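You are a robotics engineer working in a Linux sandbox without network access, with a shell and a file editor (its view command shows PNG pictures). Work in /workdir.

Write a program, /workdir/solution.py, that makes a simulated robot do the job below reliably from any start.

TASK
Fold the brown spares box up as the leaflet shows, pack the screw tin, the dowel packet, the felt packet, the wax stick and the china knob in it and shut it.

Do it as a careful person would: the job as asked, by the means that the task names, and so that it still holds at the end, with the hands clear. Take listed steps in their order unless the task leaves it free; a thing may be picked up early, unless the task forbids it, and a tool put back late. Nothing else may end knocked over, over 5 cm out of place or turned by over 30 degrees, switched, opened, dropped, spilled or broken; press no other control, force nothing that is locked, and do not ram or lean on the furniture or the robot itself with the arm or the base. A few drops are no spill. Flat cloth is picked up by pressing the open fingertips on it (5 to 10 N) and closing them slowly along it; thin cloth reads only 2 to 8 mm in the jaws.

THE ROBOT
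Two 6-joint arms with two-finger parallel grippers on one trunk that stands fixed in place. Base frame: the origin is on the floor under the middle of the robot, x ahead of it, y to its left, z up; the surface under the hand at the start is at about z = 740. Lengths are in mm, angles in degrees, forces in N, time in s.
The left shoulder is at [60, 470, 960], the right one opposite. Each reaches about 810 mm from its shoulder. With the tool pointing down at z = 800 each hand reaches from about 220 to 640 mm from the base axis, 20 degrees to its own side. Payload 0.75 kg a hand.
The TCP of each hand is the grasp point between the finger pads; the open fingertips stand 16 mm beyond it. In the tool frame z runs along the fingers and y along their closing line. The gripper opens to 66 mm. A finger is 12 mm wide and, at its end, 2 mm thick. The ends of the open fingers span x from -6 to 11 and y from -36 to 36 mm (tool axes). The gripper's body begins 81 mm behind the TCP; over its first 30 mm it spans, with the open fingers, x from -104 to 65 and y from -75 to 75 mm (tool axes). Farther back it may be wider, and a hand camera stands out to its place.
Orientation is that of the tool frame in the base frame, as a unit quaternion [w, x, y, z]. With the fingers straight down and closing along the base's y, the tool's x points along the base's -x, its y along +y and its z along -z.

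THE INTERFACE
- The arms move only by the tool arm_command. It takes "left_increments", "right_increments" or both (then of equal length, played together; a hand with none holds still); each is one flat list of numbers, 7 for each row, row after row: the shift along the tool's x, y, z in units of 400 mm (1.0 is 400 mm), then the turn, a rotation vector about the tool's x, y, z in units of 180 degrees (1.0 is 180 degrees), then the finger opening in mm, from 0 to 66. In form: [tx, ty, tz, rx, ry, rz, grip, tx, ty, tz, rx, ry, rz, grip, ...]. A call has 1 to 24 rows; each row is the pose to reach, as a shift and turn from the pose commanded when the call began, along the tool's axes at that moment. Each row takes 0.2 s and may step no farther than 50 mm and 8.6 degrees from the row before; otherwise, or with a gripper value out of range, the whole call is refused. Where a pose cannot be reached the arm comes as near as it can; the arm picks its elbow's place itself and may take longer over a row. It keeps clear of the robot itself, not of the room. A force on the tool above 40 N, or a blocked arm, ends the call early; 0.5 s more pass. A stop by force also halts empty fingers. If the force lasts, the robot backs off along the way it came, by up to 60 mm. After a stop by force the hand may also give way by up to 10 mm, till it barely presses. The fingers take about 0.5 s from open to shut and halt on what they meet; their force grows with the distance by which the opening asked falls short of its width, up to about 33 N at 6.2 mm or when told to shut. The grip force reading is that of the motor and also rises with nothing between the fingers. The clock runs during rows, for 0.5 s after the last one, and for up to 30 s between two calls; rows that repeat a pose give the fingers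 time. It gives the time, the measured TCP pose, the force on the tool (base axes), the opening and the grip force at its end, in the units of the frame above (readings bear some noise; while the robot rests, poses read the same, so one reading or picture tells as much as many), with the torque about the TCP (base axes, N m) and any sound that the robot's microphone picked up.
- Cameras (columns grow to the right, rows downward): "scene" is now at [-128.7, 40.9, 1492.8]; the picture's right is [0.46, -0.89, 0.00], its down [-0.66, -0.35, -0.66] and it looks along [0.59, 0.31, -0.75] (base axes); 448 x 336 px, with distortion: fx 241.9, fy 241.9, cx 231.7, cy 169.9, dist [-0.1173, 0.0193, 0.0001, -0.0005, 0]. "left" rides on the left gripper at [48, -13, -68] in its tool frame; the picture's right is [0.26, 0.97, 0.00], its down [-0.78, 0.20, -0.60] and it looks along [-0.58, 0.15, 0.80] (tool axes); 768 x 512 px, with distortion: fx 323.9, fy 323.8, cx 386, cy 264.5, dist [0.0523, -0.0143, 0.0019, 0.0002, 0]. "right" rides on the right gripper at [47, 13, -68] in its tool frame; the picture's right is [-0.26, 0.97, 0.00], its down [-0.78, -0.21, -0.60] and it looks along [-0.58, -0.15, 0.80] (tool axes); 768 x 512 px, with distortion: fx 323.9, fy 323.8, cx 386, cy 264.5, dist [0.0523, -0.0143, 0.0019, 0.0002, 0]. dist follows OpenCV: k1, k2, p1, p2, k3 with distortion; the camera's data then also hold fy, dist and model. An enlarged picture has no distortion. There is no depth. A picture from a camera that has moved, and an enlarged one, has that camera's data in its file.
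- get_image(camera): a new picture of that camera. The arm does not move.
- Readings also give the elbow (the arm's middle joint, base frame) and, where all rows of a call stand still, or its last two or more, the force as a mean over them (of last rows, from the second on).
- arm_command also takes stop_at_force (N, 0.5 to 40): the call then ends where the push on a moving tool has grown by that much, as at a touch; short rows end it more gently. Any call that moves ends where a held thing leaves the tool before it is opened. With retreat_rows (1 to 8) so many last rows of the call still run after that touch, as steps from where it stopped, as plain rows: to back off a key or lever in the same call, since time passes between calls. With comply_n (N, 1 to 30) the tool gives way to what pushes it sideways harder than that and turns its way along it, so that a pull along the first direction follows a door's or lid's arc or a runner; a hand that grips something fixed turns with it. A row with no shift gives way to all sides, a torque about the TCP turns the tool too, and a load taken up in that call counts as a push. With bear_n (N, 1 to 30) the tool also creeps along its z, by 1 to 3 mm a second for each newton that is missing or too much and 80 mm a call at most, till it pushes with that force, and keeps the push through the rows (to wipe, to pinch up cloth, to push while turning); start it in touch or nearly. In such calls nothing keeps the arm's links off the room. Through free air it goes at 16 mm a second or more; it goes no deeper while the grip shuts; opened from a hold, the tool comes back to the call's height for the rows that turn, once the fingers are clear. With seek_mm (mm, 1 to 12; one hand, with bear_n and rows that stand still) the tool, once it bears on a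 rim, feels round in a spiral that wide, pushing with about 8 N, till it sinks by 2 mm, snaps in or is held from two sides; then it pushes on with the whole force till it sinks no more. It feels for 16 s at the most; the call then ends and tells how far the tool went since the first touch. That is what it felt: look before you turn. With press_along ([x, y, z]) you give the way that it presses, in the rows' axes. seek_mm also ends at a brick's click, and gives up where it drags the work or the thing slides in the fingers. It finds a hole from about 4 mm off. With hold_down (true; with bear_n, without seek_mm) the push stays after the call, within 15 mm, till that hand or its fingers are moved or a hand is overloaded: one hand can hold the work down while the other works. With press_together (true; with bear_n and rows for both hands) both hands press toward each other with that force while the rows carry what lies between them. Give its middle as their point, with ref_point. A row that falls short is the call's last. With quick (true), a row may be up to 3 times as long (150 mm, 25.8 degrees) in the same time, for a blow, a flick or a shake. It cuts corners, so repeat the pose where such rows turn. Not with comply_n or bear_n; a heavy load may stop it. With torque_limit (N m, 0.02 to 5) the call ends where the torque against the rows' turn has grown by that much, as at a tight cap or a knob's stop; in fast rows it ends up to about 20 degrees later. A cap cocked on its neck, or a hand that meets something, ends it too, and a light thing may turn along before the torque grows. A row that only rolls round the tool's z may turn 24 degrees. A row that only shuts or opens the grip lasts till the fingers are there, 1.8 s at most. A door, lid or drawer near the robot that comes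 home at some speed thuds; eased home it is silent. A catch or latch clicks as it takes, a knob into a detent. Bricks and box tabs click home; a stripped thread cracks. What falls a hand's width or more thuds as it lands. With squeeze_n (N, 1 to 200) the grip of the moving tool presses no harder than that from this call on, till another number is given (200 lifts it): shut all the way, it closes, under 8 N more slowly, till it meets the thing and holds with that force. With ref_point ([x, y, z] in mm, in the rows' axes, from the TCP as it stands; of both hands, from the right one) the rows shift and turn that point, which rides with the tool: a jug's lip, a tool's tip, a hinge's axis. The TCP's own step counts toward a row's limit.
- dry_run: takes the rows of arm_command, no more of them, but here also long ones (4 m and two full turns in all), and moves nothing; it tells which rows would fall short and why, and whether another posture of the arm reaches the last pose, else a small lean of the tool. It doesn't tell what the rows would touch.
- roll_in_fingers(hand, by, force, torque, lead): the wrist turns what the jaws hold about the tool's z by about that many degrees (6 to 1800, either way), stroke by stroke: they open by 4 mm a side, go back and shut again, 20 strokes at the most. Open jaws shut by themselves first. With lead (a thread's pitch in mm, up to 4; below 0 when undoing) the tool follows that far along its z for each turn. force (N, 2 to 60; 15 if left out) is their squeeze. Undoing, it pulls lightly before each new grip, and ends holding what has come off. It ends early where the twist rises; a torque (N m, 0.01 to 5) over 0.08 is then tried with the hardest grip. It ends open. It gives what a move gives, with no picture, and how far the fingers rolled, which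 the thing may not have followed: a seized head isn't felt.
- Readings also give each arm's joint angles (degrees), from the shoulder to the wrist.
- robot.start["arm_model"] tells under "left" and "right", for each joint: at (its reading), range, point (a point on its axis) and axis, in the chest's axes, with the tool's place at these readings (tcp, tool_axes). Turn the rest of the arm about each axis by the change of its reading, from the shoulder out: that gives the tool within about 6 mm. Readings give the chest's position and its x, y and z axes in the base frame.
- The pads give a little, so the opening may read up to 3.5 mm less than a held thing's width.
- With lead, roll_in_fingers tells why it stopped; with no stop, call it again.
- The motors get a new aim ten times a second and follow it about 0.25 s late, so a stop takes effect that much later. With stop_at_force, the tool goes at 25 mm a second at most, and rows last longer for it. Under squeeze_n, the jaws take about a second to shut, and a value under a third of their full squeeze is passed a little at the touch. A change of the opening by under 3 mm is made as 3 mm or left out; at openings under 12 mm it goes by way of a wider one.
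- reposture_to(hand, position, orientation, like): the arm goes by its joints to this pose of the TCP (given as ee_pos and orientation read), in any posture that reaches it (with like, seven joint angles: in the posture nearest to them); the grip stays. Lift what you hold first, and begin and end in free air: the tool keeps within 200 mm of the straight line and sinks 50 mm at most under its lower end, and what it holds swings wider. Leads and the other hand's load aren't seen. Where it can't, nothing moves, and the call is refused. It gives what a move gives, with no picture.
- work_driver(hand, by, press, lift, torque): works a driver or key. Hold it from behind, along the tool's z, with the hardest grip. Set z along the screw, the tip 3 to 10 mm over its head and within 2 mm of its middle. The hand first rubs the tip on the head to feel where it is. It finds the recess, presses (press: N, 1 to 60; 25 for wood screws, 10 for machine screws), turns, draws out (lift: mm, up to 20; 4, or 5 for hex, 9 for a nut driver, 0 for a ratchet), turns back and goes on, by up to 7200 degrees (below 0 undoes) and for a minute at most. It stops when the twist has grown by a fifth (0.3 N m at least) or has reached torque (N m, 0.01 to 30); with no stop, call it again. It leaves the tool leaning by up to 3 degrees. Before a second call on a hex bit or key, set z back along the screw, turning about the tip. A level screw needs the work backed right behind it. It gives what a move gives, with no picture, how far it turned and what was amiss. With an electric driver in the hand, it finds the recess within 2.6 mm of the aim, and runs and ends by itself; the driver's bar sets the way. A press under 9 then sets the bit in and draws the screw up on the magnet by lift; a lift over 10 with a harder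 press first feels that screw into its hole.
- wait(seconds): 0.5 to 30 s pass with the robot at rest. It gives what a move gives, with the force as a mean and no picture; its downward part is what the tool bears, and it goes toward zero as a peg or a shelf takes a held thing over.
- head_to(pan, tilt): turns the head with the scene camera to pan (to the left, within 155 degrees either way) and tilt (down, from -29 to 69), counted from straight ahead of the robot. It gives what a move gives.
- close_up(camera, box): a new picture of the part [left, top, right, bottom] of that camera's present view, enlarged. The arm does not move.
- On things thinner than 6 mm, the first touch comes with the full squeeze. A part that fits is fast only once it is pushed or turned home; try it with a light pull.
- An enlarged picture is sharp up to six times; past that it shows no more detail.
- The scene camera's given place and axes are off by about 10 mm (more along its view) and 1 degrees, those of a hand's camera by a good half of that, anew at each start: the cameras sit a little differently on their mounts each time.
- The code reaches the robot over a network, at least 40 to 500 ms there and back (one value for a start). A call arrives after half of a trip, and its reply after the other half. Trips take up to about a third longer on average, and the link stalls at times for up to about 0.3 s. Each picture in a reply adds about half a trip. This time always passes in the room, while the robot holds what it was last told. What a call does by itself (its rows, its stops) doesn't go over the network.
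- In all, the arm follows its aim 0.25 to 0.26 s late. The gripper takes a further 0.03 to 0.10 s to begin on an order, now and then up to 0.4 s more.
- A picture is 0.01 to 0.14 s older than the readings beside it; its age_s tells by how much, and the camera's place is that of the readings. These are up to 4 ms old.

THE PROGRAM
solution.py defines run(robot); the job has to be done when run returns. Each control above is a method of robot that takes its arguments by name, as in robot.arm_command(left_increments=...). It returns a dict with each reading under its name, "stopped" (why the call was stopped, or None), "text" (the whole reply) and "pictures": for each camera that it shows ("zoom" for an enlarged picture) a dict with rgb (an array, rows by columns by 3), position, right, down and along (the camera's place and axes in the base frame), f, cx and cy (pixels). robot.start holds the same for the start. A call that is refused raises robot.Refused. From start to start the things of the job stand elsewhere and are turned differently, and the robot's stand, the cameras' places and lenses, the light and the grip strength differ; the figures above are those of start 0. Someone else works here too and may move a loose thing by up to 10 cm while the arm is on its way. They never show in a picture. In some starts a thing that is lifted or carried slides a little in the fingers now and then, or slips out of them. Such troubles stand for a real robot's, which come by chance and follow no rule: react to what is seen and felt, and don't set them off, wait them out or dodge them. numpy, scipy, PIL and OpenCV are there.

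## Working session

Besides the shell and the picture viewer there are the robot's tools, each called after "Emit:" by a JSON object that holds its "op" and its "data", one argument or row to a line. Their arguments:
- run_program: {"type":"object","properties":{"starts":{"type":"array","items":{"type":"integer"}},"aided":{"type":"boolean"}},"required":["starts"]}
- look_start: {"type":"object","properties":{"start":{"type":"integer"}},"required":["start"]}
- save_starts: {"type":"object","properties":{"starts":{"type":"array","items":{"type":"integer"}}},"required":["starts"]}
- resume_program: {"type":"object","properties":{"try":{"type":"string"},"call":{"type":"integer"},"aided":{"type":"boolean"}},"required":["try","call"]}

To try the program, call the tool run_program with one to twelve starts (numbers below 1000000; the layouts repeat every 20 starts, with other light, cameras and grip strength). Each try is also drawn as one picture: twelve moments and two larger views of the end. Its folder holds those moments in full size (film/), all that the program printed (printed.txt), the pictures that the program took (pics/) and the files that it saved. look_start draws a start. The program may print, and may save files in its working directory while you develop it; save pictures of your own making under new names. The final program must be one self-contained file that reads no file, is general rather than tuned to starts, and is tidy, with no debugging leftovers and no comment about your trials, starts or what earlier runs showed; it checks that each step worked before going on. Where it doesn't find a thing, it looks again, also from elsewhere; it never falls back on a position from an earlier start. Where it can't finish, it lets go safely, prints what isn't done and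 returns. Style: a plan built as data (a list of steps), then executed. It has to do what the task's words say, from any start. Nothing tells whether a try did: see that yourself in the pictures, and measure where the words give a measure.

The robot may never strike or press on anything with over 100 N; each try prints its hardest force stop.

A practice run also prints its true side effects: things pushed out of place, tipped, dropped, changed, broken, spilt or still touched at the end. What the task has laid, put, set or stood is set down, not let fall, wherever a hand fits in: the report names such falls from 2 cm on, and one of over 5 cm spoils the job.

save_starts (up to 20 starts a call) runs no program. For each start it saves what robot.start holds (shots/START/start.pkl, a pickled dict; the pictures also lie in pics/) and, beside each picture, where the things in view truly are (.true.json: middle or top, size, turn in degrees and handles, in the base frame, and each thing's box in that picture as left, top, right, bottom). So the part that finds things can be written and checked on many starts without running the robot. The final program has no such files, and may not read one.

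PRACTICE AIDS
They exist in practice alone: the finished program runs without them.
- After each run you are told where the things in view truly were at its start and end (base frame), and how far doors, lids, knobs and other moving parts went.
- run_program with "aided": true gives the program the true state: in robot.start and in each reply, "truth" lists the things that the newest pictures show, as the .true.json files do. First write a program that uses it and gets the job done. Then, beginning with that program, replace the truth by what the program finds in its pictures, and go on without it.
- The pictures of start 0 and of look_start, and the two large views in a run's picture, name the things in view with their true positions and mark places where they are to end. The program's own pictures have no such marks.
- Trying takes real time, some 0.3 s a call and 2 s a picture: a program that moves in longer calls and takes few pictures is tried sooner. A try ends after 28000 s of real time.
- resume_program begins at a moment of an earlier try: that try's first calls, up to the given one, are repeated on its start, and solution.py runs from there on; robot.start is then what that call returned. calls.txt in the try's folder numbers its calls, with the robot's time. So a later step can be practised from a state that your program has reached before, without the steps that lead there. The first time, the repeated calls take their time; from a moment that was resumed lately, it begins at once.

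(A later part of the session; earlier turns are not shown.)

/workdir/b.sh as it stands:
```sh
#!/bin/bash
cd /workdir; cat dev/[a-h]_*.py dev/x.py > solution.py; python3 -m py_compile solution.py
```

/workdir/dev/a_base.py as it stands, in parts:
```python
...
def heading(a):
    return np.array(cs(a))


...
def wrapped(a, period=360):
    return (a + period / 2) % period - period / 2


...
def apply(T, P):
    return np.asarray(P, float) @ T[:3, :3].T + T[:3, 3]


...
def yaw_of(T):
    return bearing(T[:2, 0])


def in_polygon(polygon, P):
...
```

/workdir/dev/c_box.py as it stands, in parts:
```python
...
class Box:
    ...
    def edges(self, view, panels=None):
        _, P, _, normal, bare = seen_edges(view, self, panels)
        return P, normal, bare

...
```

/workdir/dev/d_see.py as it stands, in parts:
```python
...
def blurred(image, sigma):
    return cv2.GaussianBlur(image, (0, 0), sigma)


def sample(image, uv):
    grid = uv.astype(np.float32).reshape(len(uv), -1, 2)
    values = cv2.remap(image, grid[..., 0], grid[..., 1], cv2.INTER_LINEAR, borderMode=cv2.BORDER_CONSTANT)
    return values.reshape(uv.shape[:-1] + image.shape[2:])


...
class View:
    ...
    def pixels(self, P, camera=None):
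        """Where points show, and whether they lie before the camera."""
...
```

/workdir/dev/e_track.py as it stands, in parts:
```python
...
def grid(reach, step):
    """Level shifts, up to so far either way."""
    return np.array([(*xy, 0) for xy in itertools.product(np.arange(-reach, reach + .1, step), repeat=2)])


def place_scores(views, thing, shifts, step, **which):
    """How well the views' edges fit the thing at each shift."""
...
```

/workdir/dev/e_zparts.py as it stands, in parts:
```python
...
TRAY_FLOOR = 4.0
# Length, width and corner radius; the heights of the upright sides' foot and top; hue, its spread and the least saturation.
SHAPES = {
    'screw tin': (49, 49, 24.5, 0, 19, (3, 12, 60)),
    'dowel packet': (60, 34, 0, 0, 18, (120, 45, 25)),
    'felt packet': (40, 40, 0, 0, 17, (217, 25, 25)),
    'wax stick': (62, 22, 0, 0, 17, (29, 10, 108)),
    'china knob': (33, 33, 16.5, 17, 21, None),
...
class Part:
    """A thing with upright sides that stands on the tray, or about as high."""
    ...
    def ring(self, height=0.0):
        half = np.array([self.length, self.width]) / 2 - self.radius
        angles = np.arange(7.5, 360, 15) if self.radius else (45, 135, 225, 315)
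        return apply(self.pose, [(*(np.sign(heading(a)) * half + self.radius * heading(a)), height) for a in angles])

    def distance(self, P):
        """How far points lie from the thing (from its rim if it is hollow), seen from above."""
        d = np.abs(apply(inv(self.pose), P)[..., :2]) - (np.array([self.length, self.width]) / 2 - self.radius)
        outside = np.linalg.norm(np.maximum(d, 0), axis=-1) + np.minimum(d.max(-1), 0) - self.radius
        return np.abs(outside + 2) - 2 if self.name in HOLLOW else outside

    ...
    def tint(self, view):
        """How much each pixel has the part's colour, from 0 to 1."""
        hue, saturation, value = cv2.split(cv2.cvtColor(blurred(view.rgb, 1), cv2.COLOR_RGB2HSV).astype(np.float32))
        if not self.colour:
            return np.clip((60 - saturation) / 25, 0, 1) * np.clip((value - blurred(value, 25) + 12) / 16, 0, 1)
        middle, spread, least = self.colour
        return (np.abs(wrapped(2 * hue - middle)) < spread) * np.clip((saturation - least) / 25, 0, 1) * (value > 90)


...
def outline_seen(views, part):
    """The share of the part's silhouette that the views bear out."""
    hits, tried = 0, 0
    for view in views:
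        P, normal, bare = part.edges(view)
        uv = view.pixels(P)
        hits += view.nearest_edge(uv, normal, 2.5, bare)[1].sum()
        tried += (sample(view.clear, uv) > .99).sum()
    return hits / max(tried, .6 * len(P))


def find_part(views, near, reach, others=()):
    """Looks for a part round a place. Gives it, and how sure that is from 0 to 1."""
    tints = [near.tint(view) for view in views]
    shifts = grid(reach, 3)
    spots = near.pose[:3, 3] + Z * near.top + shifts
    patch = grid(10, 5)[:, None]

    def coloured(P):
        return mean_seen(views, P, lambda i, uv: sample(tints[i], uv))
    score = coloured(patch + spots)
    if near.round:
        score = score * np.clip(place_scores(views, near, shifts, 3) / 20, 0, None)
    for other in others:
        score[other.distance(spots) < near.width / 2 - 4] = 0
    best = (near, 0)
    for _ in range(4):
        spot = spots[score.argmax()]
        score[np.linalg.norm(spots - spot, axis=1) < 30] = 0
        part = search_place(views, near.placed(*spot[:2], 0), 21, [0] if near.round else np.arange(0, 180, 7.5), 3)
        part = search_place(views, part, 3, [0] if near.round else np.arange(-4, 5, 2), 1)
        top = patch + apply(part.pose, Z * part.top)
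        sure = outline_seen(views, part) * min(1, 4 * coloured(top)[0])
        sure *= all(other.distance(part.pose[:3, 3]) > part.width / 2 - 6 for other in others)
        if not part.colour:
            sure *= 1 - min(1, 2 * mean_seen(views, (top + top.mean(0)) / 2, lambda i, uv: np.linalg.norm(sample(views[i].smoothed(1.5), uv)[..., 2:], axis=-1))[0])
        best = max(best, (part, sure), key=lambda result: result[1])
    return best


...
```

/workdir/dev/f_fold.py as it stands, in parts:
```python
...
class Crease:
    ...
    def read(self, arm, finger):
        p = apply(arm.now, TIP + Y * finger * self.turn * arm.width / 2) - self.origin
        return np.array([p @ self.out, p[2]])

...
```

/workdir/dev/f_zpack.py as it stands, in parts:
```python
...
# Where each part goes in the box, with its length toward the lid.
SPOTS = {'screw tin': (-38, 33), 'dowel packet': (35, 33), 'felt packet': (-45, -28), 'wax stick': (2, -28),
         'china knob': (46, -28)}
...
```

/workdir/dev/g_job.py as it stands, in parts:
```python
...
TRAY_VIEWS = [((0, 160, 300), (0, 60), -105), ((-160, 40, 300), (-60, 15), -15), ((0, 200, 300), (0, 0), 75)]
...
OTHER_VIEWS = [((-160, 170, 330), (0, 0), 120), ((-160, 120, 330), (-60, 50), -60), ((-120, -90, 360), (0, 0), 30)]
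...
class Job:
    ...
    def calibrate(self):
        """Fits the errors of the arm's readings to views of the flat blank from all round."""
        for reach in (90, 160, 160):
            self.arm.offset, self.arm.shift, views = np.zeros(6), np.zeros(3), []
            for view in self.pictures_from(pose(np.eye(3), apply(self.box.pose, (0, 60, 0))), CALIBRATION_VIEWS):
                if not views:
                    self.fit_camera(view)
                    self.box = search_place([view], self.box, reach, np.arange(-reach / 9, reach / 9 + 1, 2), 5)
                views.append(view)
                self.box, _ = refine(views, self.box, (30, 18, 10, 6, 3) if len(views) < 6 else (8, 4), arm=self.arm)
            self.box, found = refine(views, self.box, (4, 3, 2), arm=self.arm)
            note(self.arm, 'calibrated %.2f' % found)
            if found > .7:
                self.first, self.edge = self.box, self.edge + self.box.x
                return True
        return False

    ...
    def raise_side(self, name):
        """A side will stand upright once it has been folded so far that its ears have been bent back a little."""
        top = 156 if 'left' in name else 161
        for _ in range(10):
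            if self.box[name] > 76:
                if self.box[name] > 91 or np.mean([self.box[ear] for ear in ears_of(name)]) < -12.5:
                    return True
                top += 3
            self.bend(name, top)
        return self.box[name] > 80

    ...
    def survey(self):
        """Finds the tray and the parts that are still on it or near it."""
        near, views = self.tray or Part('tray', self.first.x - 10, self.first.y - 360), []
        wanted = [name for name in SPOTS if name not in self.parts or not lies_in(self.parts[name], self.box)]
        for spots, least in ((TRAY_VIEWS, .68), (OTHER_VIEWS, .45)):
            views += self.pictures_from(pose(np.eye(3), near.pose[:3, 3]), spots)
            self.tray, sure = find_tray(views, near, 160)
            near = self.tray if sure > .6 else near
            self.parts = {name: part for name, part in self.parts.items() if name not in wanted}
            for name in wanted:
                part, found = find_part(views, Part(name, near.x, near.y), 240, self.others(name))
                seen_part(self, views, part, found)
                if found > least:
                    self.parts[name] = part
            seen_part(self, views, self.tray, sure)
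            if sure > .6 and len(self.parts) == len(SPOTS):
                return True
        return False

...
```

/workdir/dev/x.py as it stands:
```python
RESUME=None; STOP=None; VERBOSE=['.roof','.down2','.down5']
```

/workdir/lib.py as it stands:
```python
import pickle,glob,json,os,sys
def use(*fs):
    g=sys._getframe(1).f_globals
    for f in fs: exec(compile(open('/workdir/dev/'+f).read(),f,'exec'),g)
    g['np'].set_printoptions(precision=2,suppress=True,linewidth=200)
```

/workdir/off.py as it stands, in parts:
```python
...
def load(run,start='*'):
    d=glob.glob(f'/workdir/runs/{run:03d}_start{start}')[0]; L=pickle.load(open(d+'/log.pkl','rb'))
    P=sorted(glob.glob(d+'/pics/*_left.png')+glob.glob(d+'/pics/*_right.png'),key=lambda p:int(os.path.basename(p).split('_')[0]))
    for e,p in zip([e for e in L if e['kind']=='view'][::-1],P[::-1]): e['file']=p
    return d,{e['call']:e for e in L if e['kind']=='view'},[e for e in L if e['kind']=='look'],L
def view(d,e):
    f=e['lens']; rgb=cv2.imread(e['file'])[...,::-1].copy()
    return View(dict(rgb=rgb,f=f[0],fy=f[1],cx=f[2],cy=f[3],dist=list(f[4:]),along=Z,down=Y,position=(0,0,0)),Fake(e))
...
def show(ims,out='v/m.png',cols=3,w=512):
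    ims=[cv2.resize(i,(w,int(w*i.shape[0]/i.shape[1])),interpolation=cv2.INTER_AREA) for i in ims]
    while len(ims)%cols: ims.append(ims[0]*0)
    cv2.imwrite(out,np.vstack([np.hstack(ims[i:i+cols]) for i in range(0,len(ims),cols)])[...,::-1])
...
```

```bash
cd /workdir; ls runs | tail -8; cat off.py; cat t19.py; cat runs/096_start18/printed.txt | tail -12 | cut -c1-900; cat runs/096_start8/printed.txt | tail -12 | cut -c1-900
```

```text
094_start18
094_start7
095_start18
095_start7
096_start17
096_start18
096_start6
096_start8
from lib import *; use('a_base.py','b_arm.py','c_box.py','d_see.py','e_track.py','e_zparts.py'); import time
SHORT = {n: ''.join(w[0] for w in n.split()) + ('d' if n == 'lid' else '') for n in NAMES}
class Fake(Arm):
    def __init__(s,e): s.name=e['hand']; s.offset,s.shift,s.mount,s.q,s.width=e['offset'],e['shift'],e['mount'],e['q'],e['width']
def load(run,start='*'):
    d=glob.glob(f'/workdir/runs/{run:03d}_start{start}')[0]; L=pickle.load(open(d+'/log.pkl','rb'))
    P=sorted(glob.glob(d+'/pics/*_left.png')+glob.glob(d+'/pics/*_right.png'),key=lambda p:int(os.path.basename(p).split('_')[0]))
    for e,p in zip([e for e in L if e['kind']=='view'][::-1],P[::-1]): e['file']=p
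    return d,{e['call']:e for e in L if e['kind']=='view'},[e for e in L if e['kind']=='look'],L
def view(d,e):
    f=e['lens']; rgb=cv2.imread(e['file'])[...,::-1].copy()
    return View(dict(rgb=rgb,f=f[0],fy=f[1],cx=f[2],cy=f[3],dist=list(f[4:]),along=Z,down=Y,position=(0,0,0)),Fake(e))
mk=lambda d: Box(d['x'],d['y'],d['yaw'],d['angles'])
def draw(v,boxes,cols=((255,0,0),(0,160,255))):
    im=v.rgb.copy()
    for b,c in zip(boxes,cols):
        for p in seen_edges(v,b)[2]: cv2.circle(im,tuple(int(round(a)) for a in p),1,c,-1)
    return im
def show(ims,out='v/m.png',cols=3,w=512):
    ims=[cv2.resize(i,(w,int(w*i.shape[0]/i.shape[1])),interpolation=cv2.INTER_AREA) for i in ims]
    while len(ims)%cols: ims.append(ims[0]*0)
    cv2.imwrite(out,np.vstack([np.hstack(ims[i:i+cols]) for i in range(0,len(ims),cols)])[...,::-1])
def diff(b,t,seen=None,lim=3):
    return '%.0f %.0f %.1f '%(b.x-t.x,b.y-t.y,b.yaw-t.yaw)+' '.join('%s%s %.0f/%.0f'%(SHORT[n],'' if seen is None or n in seen else '?',b[n],t[n]) for n in HINGES if abs(b[n]-t[n])>lim)
from off import *
sets=[]
for s in (7,17,5,16,18,12):
    d,V,K,L=load(84,s); sets.append((d,list(V.values())[-4:-1],L[-1]['gauge'],list(V.values())))
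d,V,K,L=load(85); P=[e for e in L if e['kind']=='part']
for i in (0,6): sets.append((d,[V[c] for c in P[i]['calls']],L[0]['gauge'],[V[c] for c in P[i]['calls']]))
for d,E,G,A in sets:
    vs=[view(d,e) for e in E]; T={}; t0=time.time()
    for e in A: T.update(e['truth'])
    out=''; others=[]
    for n in ['tray']+list(SHAPES)[:5]:
        t=T[n if n!='tray' else 'flat grey tray']; p=apply(G,t['centre'])
        f,q=find_tray(vs,Part(n,430,10),120) if n=='tray' else find_part(vs,Part(n,430,10),240,others)
        others.append(f); out+=' | %s %.2f'%(n[:4],q)+(' %.0f %.0f %.1f'%(f.x-p[0],f.y-p[1],wrapped(f.yaw-t['yaw']-yaw_of(G),180)) if n=='tray' or math.dist(p[:2],(f.x,f.y))>5 else '')
    print(d[-8:],out,'false:',[round(float(find_part(vs,Part(n,430,10),240,others+[Part('screw tin',o.x,o.y) for o in others[1:]])[1]),2) for n in list(SHAPES)[:5]],'%.0fs'%(time.time()-t0))
15@1514 >| 
16@1535 [t0 m4]tipped >bw=29 ld=6| 
17@1560 sc0.9 do1.0 fe1.0 wa0.7 ERR287 ch1.0 tr0.8 
18@1572 sc0.9 held48 sc1.0 
19@1596 rim2.6 do0.9 fe1.0 wa0.9 ERR315 ch0.9 tr0.9 do1.0 held33 do1.0 
20@1641 fe1.0 held39 fe1.0 
21@1664 wa0.3 ERR310 wa0.0 ERR313 wa0.5 ERR9 wa0.5 held22 wa1.0 
22@1709 ch0.9 held29 ch1.0 
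23@1732 rim2.6 tr0.9 
24@1753 >rbe=84| b55 b90 l45 over flap in shut >bw=86 ld=88 lf=88 ERR ld:88/93| 
25@1790 
26@1791
15@1548 >| 
16@1569 [t0 m3]tipped >bw=35 ld=0 lf=66 ERR ld:0/6| 
17@1594 sc1.0 do1.0 fe1.0 wa0.5 ERR329 ch0.7 tr0.6 sc1.0 do1.0 fe1.0 wa0.9 ch0.7 tr0.6 
18@1614 sc0.9 held48 sc0.9 
19@1638 do0.9 held33 do1.0 
20@1662 fe1.0 held39 fe1.0 
21@1686 wa0.9 held22 wa0.9 
22@1710 rim2.6 ch0.9 tr0.8 ch0.7 held30 ch1.0 
23@1755 rim2.6 tr0.7 
24@1776 >ld=4| b55 b90 l45 over flap in shut >bw=86 ld=88 lf=88 ERR ld:88/92| 
25@1813 
26@1814
```

```bash
cd /workdir; cat > t26.py <<'E'
from off import *
import sys
ims=[]
for run,s in ((96,18),(96,8),(96,6),(96,17)):
    d,V,K,L=load(run,s); P=[e for e in L if e['kind']=='part']
    e=[e for e in P if e['est'][1]=='wax stick'][0]; print(s,e['est'],e['sure'],e['true'] and e['true']['centre'], [x for x in L if x['kind']=='step' and x['i']==17][0]['job']['box'][:4])
    for c in e['calls']:
        v=view(d,V[c]); im=v.rgb.copy(); p=Part(*e['est'][1:])
        for q in v.pixels(p.edges(v)[0]): cv2.circle(im,tuple(int(a) for a in q),1,(255,0,0),-1)
        ims.append(im)
show(ims,cols=3,w=640)
E
python3 t26.py
```

```text
18 ('Part', 'wax stick', np.float64(249.38109657035807), np.float64(-39.6051188308374), np.float64(0.0)) 0.7272727272727273 [510.0, 65.0, 752.0] ('Box', np.float64(459.09505588437554), np.float64(400.4025859754906), np.float64(0.36900677021783634))
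8 ('Part', 'wax stick', np.float64(629.9440702012514), np.float64(142.1079805371064), np.float64(90.0)) 0.5436893203883495 [348.0, 2.0, 752.0] ('Box', np.float64(405.6207437555406), np.float64(428.1968317449735), np.float64(0.4361959067717504))
6 ('Part', 'wax stick', np.float64(374.40445075493665), np.float64(37.767993823212066), np.float64(174.5)) 1.0 [386.0, 41.0, 752.0] ('Box', np.float64(440.45363895915557), np.float64(326.68639874441766), np.float64(0.3107053612873783))
17 ('Part', 'wax stick', np.float64(373.2207949993003), np.float64(51.76869071606228), np.float64(17.0)) 1.0 [369.0, 48.0, 752.0] ('Box', np.float64(400.71721704476715), np.float64(403.80782700846646), np.float64(0.6530842969279824))
```

View /workdir/v/m.png

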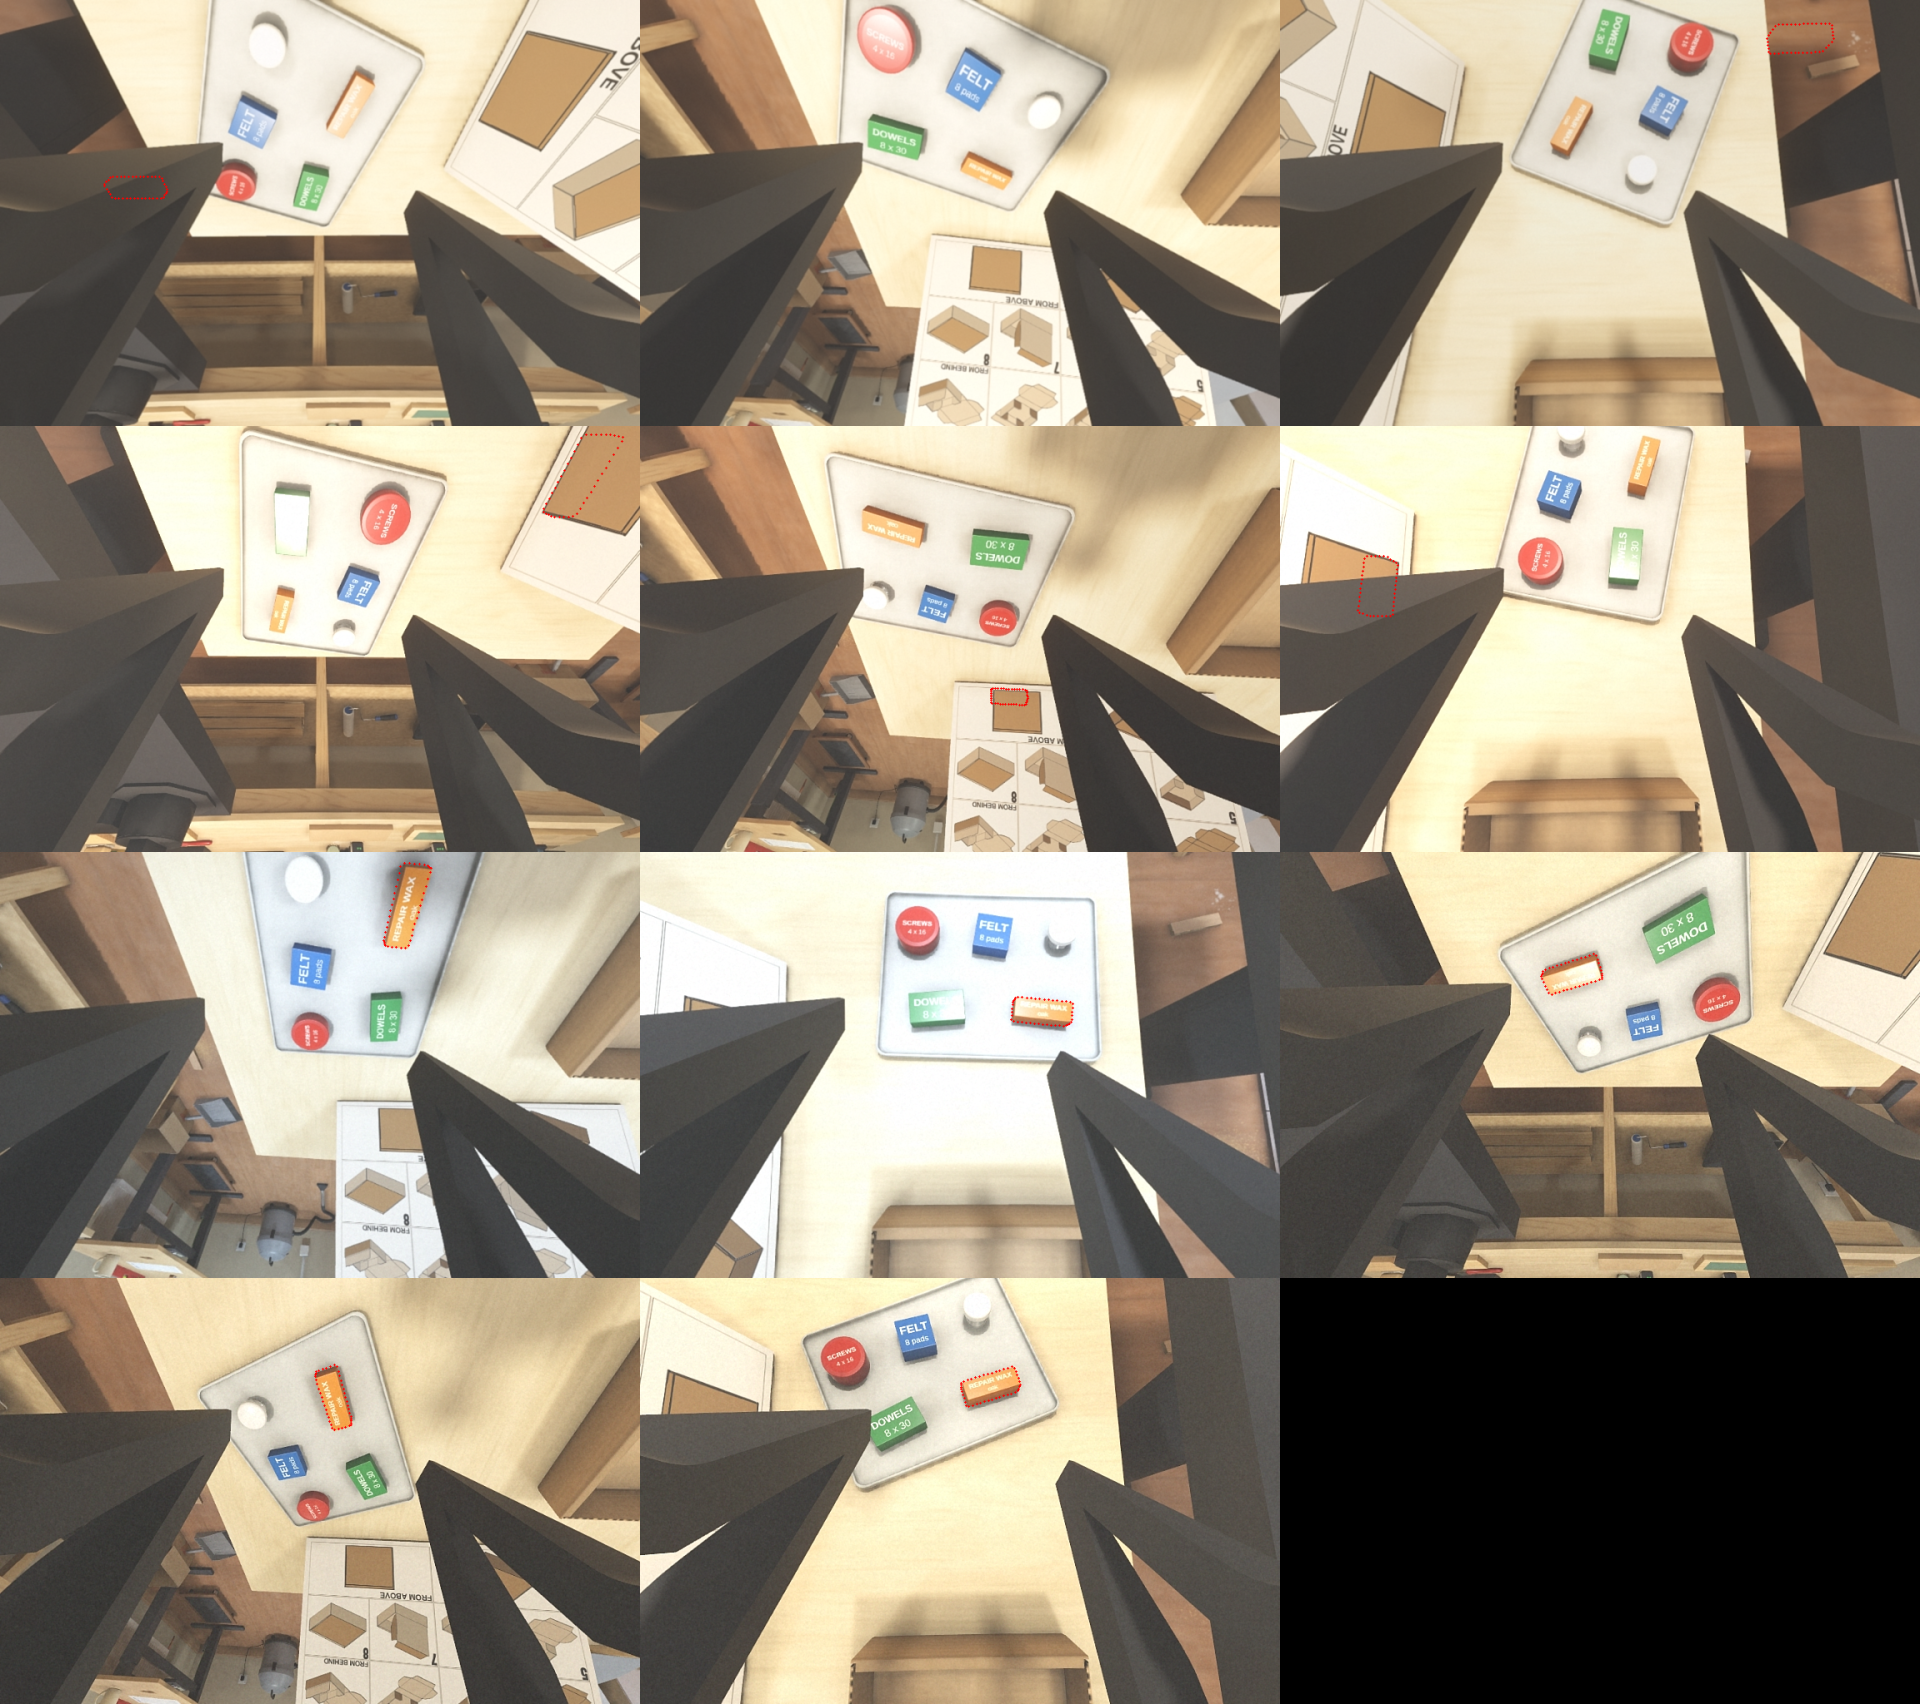

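```bash
cd /workdir; cp -r dev old/dev_096; python3 - <<'E'
import re
p='dev/e_zparts.py'; s=open(p).read()
s=s.replace("""    return hits / max(tried, .6 * len(P))
""","""    return hits / max(tried, .6 * len(P) * min(2, len(views)))
""")
s=s.replace("""    patch = grid(10, 5)[:, None]
""","""    patch = grid(10, 5)[:, None]
    halo = (near.length / 2 + 10) * np.array([[(*heading(a), 0)] for a in range(0, 360, 20)])
""")
s=s.replace("""    score = coloured(patch + spots)
    if near.round:
        score = score * np.clip(place_scores(views, near, shifts, 3) / 20, 0, None)
    for other in others:
        score[other.distance(spots) < near.width / 2 - 4] = 0
    best = (near, 0)
    for _ in range(4):
""","""    score = coloured(patch + spots)
    if near.round:
        score *= np.clip(place_scores(views, near, shifts, 3) / 20, 0, None)
    else:
        score *= np.clip(1 - 2 * coloured(halo + spots), .2, 1)
    for other in others:
        score[other.distance(spots) < near.width / 2 - 4] = 0
        if other.name == 'tray':
            score[~in_polygon(other.ring()[:, :2], spots)] *= .5
    best = (near, 0)
    for _ in range(6):
""")
open(p,'w').write(s)
E
cat > t27.py <<'E'
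from off import *
import sys
runs=sorted(glob.glob('/workdir/runs/*/log.pkl'))
runs=[r for r in runs if int(r.split('/')[-2][:3])>=int(sys.argv[1])]
for r in runs[int(sys.argv[2])::2]:
    n,s=r.split('/')[-2].split('_start'); d,V,K,L=load(int(n),s)
    P=[e for e in L if e['kind']=='part']
    if not P: continue
    G=[e for e in L if e['kind']=='step'][-1]['gauge']; out=''; box=[e for e in L if e['kind']=='step'][-1]['job']['box']; walls=Part('walls',*box[1:4]); t0=time.time()
    cache={}
    def vw(c):
        if c not in cache: cache[c]=view(d,V[c])
        return cache[c]
    tray=None; known={}
    for i,e in enumerate(P):
        name=e['est'][1]
        if name=='tray' or len(e['calls'])==1: continue
        vs=[vw(c) for c in e['calls']]
        nxt=[f for f in P[i:] if f['calls']==e['calls'] and f['est'][1]=='tray']
        if nxt: tray=Part(*nxt[0]['est'][1:]); near=Part(name,tray.x,tray.y); reach=240
        else: near=Part(name,e['est'][2]+8,e['est'][3]-8); reach=45
        if tray is None: continue
        oth=[p for k,p in known.items() if k!=name] if not nxt else [Part(*f['est'][1:]) for f in P[:i] if f['calls']==e['calls'] and f['sure']>.68 and f['est'][1]!='wax stick']
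        f,q=find_part(vs,near,reach,oth+[tray,walls]); 
        if nxt: known={p.name:p for p in oth}
        known[name]=f
        t=e['true']; err=math.dist(apply(G,t['centre'])[:2],(f.x,f.y)) if t else -1
        out+=' %s%s%.2f%s'%('' if nxt else '.',name[:2],q,'' if 0<=err<5 else ' ERR%.0f'%err)
    print(n,s,out,'%.0fs'%(time.time()-t0),flush=True)
E
(python3 t27.py 85 0 > v/a.txt &  python3 t27.py 85 1 > v/b.txt; wait); cat v/a.txt v/b.txt
```

```text
085 3  sc1.00 do1.00 fe1.00 wa1.00 ch0.73 sc1.00 do1.00 fe1.00 wa1.00 ch0.78 .sc1.00 .sc0.97 .do1.00 .fe1.00 .wa1.00 ch0.69 ch0.74 .ch0.80 16s
091 0  sc0.99 do1.00 fe1.00 wa0.96 ch0.72 .sc0.96 .do1.00 .fe0.95 .wa0.98 ch0.69 .ch0.76 8s
096 17  sc0.99 do0.99 fe1.00 wa1.00 ch0.92 sc1.00 do1.00 fe1.00 wa0.99 ch0.84 .sc1.00 .do1.00 .fe1.00 .wa0.92 .ch0.81 11s
096 6  sc1.00 do1.00 fe1.00 wa1.00 ch0.70 sc1.00 do1.00 fe1.00 wa0.48 ch0.91 sc0.99 do1.00 fe0.99 wa0.89 ch0.90 .sc0.99 .do1.00 .fe0.99 .wa0.91 .ch0.99 17s
091 16  sc0.99 do1.00 fe0.99 wa1.00 ch0.89 .sc0.96 do0.99 fe1.00 wa1.00 ch0.79 .do1.00 .fe0.97 .wa0.97 .ch0.88 11s
096 18  sc0.92 do0.99 fe1.00 wa0.61 ERR287 ch0.99 .sc0.98 do0.94 fe1.00 wa0.92 ch0.88 .do1.00 .fe1.00 .wa0.00 ERR312 .wa1.00 .wa1.00 .ch0.99 12s
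096 8  sc0.98 do0.97 fe1.00 wa0.86 ch0.67 sc1.00 do0.97 fe1.00 wa0.94 ch0.72 .sc0.94 .do1.00 .fe0.96 .wa0.92 ch0.87 .ch0.97 14s
```

```bash
cd /workdir; cat > t28.py <<'E'
from off import *
ims=[]
for run,s,k in ((96,18,0),(96,6,1),(96,8,0),(96,18,4),(91,0,0),(96,17,0)):
    d,V,K,L=load(run,s); P=[e for e in L if e['kind']=='part' and e['est'][1]=='wax stick']; e=P[min(k,len(P)-1)]
    G=[e for e in L if e['kind']=='step'][-1]['gauge']; t=e['true']; c=apply(G,t['centre']); p=Part('wax stick',c[0],c[1],t['yaw']+yaw_of(G))
    for cc in e['calls'][:3]:
        v=view(d,V[cc]); hsv=cv2.cvtColor(blurred(v.rgb,1),cv2.COLOR_RGB2HSV).astype(np.float32)
        top=apply(p.pose,[(x,y,p.top) for x in range(-25,26,5) for y in (-8,-4,0,4,8)]); uv=v.pixels(top); h=sample(hsv,uv)
        halo=apply(p.pose,[(*(41*heading(a)),0) for a in range(0,360,20)]); g=sample(hsv,v.pixels(halo))
        print(run,s,'clear %.1f'%sample(v.clear,uv).mean(),'hue',np.percentile(2*h[:,0],(10,50,90)).round(),'sat',np.percentile(h[:,1],(10,50,90)).round(),'val',np.median(h[:,2]).round(),'| halo',np.median(g,0).round()*[2,1,1])
        u=uv.mean(0).astype(int); im=np.pad(v.rgb,((100,100),(100,100),(0,0)))[u[1]+20:u[1]+180,u[0]+20:u[0]+180]
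        if im.shape[:2]==(160,160): ims.append(im)
show(ims,cols=6,w=240)
E
python3 t28.py
```

```text
96 18 clear 1.0 hue [34. 36. 37.] sat [34. 53. 80.] val 254.0 | halo [ 40.  19. 247.]
96 18 clear 1.0 hue [34. 36. 39.] sat [ 76. 123. 134.] val 253.0 | halo [ 40.  21. 249.]
96 18 clear 1.0 hue [32. 32. 34.] sat [ 62.  92. 117.] val 239.0 | halo [ 40.  21. 229.]
96 6 clear 1.0 hue [ 32.  34. 183.] sat [ 4. 31. 92.] val 239.0 | halo [204.  13. 230.]
96 6 clear 1.0 hue [34. 36. 38.] sat [ 71. 133. 149.] val 241.0 | halo [204.  13. 238.]
96 6 clear 1.0 hue [33. 35. 49.] sat [12. 44. 96.] val 253.0 | halo [202.  13. 252.]
96 8 clear 1.0 hue [36. 38. 48.] sat [ 65. 105. 127.] val 252.0 | halo [ 60.  15. 254.]
96 8 clear 1.0 hue [34. 34. 44.] sat [ 47. 110. 120.] val 251.0 | halo [ 40.  23. 250.]
96 8 clear 1.0 hue [34. 34. 43.] sat [ 68. 122. 139.] val 251.0 | halo [ 40.  27. 253.]
96 18 clear 0.0 hue [0. 0. 0.] sat [0. 0. 0.] val 0.0 | halo [0. 0. 0.]
96 18 clear 0.0 hue [25. 29. 35.] sat [26. 29. 68.] val 62.0 | halo [30. 37. 61.]
96 18 clear 1.0 hue [28. 34. 38.] sat [ 77. 127. 154.] val 252.0 | halo [ 40.  23. 242.]
91 0 clear 1.0 hue [28. 30. 32.] sat [103. 162. 177.] val 200.0 | halo [ 48.  23. 183.]
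91 0 clear 1.0 hue [28. 30. 33.] sat [ 82. 127. 147.] val 231.0 | halo [ 48.  20. 202.]
91 0 clear 1.0 hue [30. 31. 34.] sat [109. 169. 182.] val 224.0 | halo [ 48.  22. 198.]
96 17 clear 1.0 hue [34. 44. 59.] sat [ 15.  51. 107.] val 254.0 | halo [ 42.  23. 242.]
96 17 clear 1.0 hue [32. 32. 37.] sat [ 97. 165. 177.] val 244.0 | halo [ 42.  25. 225.]
96 17 clear 1.0 hue [31. 33. 43.] sat [ 72. 117. 145.] val 250.0 | halo [ 44.  24. 241.]
```

View /workdir/v/m.png

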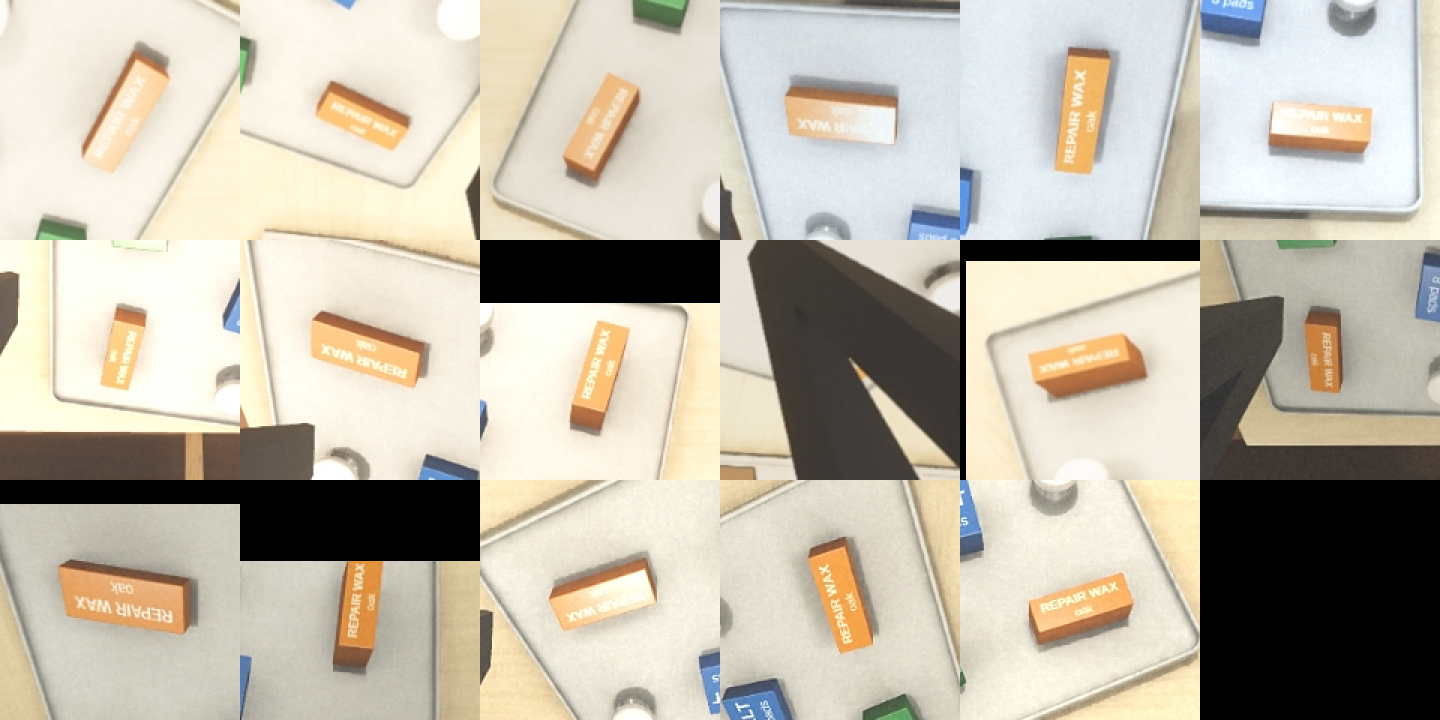

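```bash
cd /workdir; python3 - <<'E'
p='dev/e_zparts.py'; s=open(p).read()
s=s.replace("# Length, width and corner radius; the heights of the upright sides' foot and top; hue, its spread and the least saturation.",
"# Length, width and corner radius; the heights of the upright sides' foot and top;\n# hue, its spread, the least saturation, and the least brightness as a share of the table's.")
s=s.replace("(3, 12, 60))","(3, 12, 60, .4))").replace("(120, 45, 25))","(120, 45, 25, .3))").replace("(217, 25, 25))","(217, 25, 25, .3))").replace("(29, 10, 108))","(30, 10, 75, .75))")
s=s.replace("""        middle, spread, least = self.colour
        return (np.abs(wrapped(2 * hue - middle)) < spread) * np.clip((saturation - least) / 25, 0, 1) * (value > 90)
""","""        middle, spread, palest, darkest = self.colour
        bright = np.clip((value / np.percentile(value, 90) - darkest) / .15, 0, 1)
        return (np.abs(wrapped(2 * hue - middle)) < spread) * np.clip((saturation - palest) / 25, 0, 1) * bright
""")
open(p,'w').write(s)
E
(python3 t27.py 85 0 > v/a.txt &  python3 t27.py 85 1 > v/b.txt; wait); cat v/a.txt v/b.txt; python3 t19.py
```

```text
085 3  sc1.00 do1.00 fe1.00 wa1.00 ch0.73 sc1.00 do1.00 fe1.00 wa1.00 ch0.78 .sc1.00 .sc0.97 .do1.00 .fe1.00 .wa1.00 ch0.69 ch0.74 .ch0.80 17s
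091 0  sc0.99 do1.00 fe1.00 wa0.97 ch0.72 .sc0.96 .do1.00 .fe0.95 .wa0.98 ch0.69 .ch0.76 8s
096 17  sc0.99 do0.99 fe1.00 wa1.00 ch0.92 sc1.00 do1.00 fe1.00 wa0.99 ch0.84 .sc1.00 .do1.00 .fe1.00 .wa0.92 .ch0.81 11s
096 6  sc1.00 do1.00 fe1.00 wa1.00 ch0.70 sc1.00 do1.00 fe1.00 wa0.99 ch0.91 sc0.99 do1.00 fe0.99 wa1.00 ch0.90 .sc0.99 .do1.00 .fe0.99 .wa0.91 .ch0.99 17s
091 16  sc0.99 do1.00 fe1.00 wa1.00 ch0.89 .sc0.96 do0.99 fe0.99 wa1.00 ch0.79 .do1.00 .fe0.97 .wa0.99 .ch0.88 11s
096 18  sc0.92 do0.99 fe1.00 wa1.00 ch0.99 .sc0.98 do0.94 fe1.00 wa1.00 ch0.88 .do1.00 .fe1.00 .wa0.02 ERR346 .wa1.00 .wa1.00 .ch0.99 12s
096 8  sc0.98 do0.97 fe1.00 wa1.00 ch0.67 sc1.00 do0.97 fe1.00 wa1.00 ch0.72 .sc0.94 .do1.00 .fe0.96 .wa0.93 ch0.87 .ch0.97 13s
4_start7  | tray 0.98 3 0 -0.2 | scre 0.97 | dowe 0.99 | felt 1.00 | wax  1.00 | chin 0.81 false: [0.0, 0.0, 0.0, 0.54, 0.39] 8s
_start17  | tray 0.87 1 1 0.2 | scre 0.98 | dowe 0.99 | felt 1.00 | wax  0.85 | chin 0.91 false: [0.0, 0.0, 0.0, 0.32, 0.51] 8s
4_start5  | tray 0.93 1 -0 -0.1 | scre 0.96 | dowe 0.99 | felt 1.00 | wax  1.00 | chin 0.95 false: [0.0, 0.0, 0.0, 0.38, 0.4] 7s
_start16  | tray 0.97 1 0 0.4 | scre 1.00 | dowe 0.99 | felt 0.98 | wax  1.00 | chin 0.89 false: [0.0, 0.0, 0.01, 0.29, 0.46] 7s
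_start18  | tray 0.83 1 0 0.0 | scre 1.00 | dowe 1.00 | felt 0.98 | wax  0.99 | chin 0.81 false: [0.0, 0.0, 0.0, 0.69, 0.6] 7s
_start12  | tray 0.87 1 1 0.3 | scre 1.00 | dowe 0.97 | felt 1.00 | wax  1.00 | chin 0.68 false: [0.0, 0.0, 0.0, 0.42, 0.46] 7s
5_start3  | tray 0.80 2 2 0.5 | scre 1.00 | dowe 1.00 | felt 1.00 | wax  1.00 | chin 0.71 false: [0.0, 0.07, 0.03, 0.18, 0.39] 7s
5_start3  | tray 0.93 1 3 0.0 | scre 1.00 | dowe 1.00 | felt 1.00 | wax  1.00 | chin 0.77 false: [0.0, 0.05, 0.02, 0.03, 0.37] 12s
```

```bash
cd /workdir; python3 - <<'E'
p='dev/g_job.py'; s=open(p).read()
s=s.replace("near = self.tray if sure > .6 else near","near = self.tray if sure > .5 else near").replace("if sure > .6 and len(self.parts)","if sure > .5 and len(self.parts)")
s=s.replace("if found > .7:\n                self.first","if found > .62:\n                self.first")
s=s.replace("((TRAY_VIEWS, .68), (OTHER_VIEWS, .45))","((TRAY_VIEWS, .65), (OTHER_VIEWS, .45))")
s=s.replace("< -12.5:","< -11.5:")
open(p,'w').write(s)
E
echo "RESUME=None; STOP=None; VERBOSE=[]" > dev/x.py; ./b.sh
```

```text
(no output)
```

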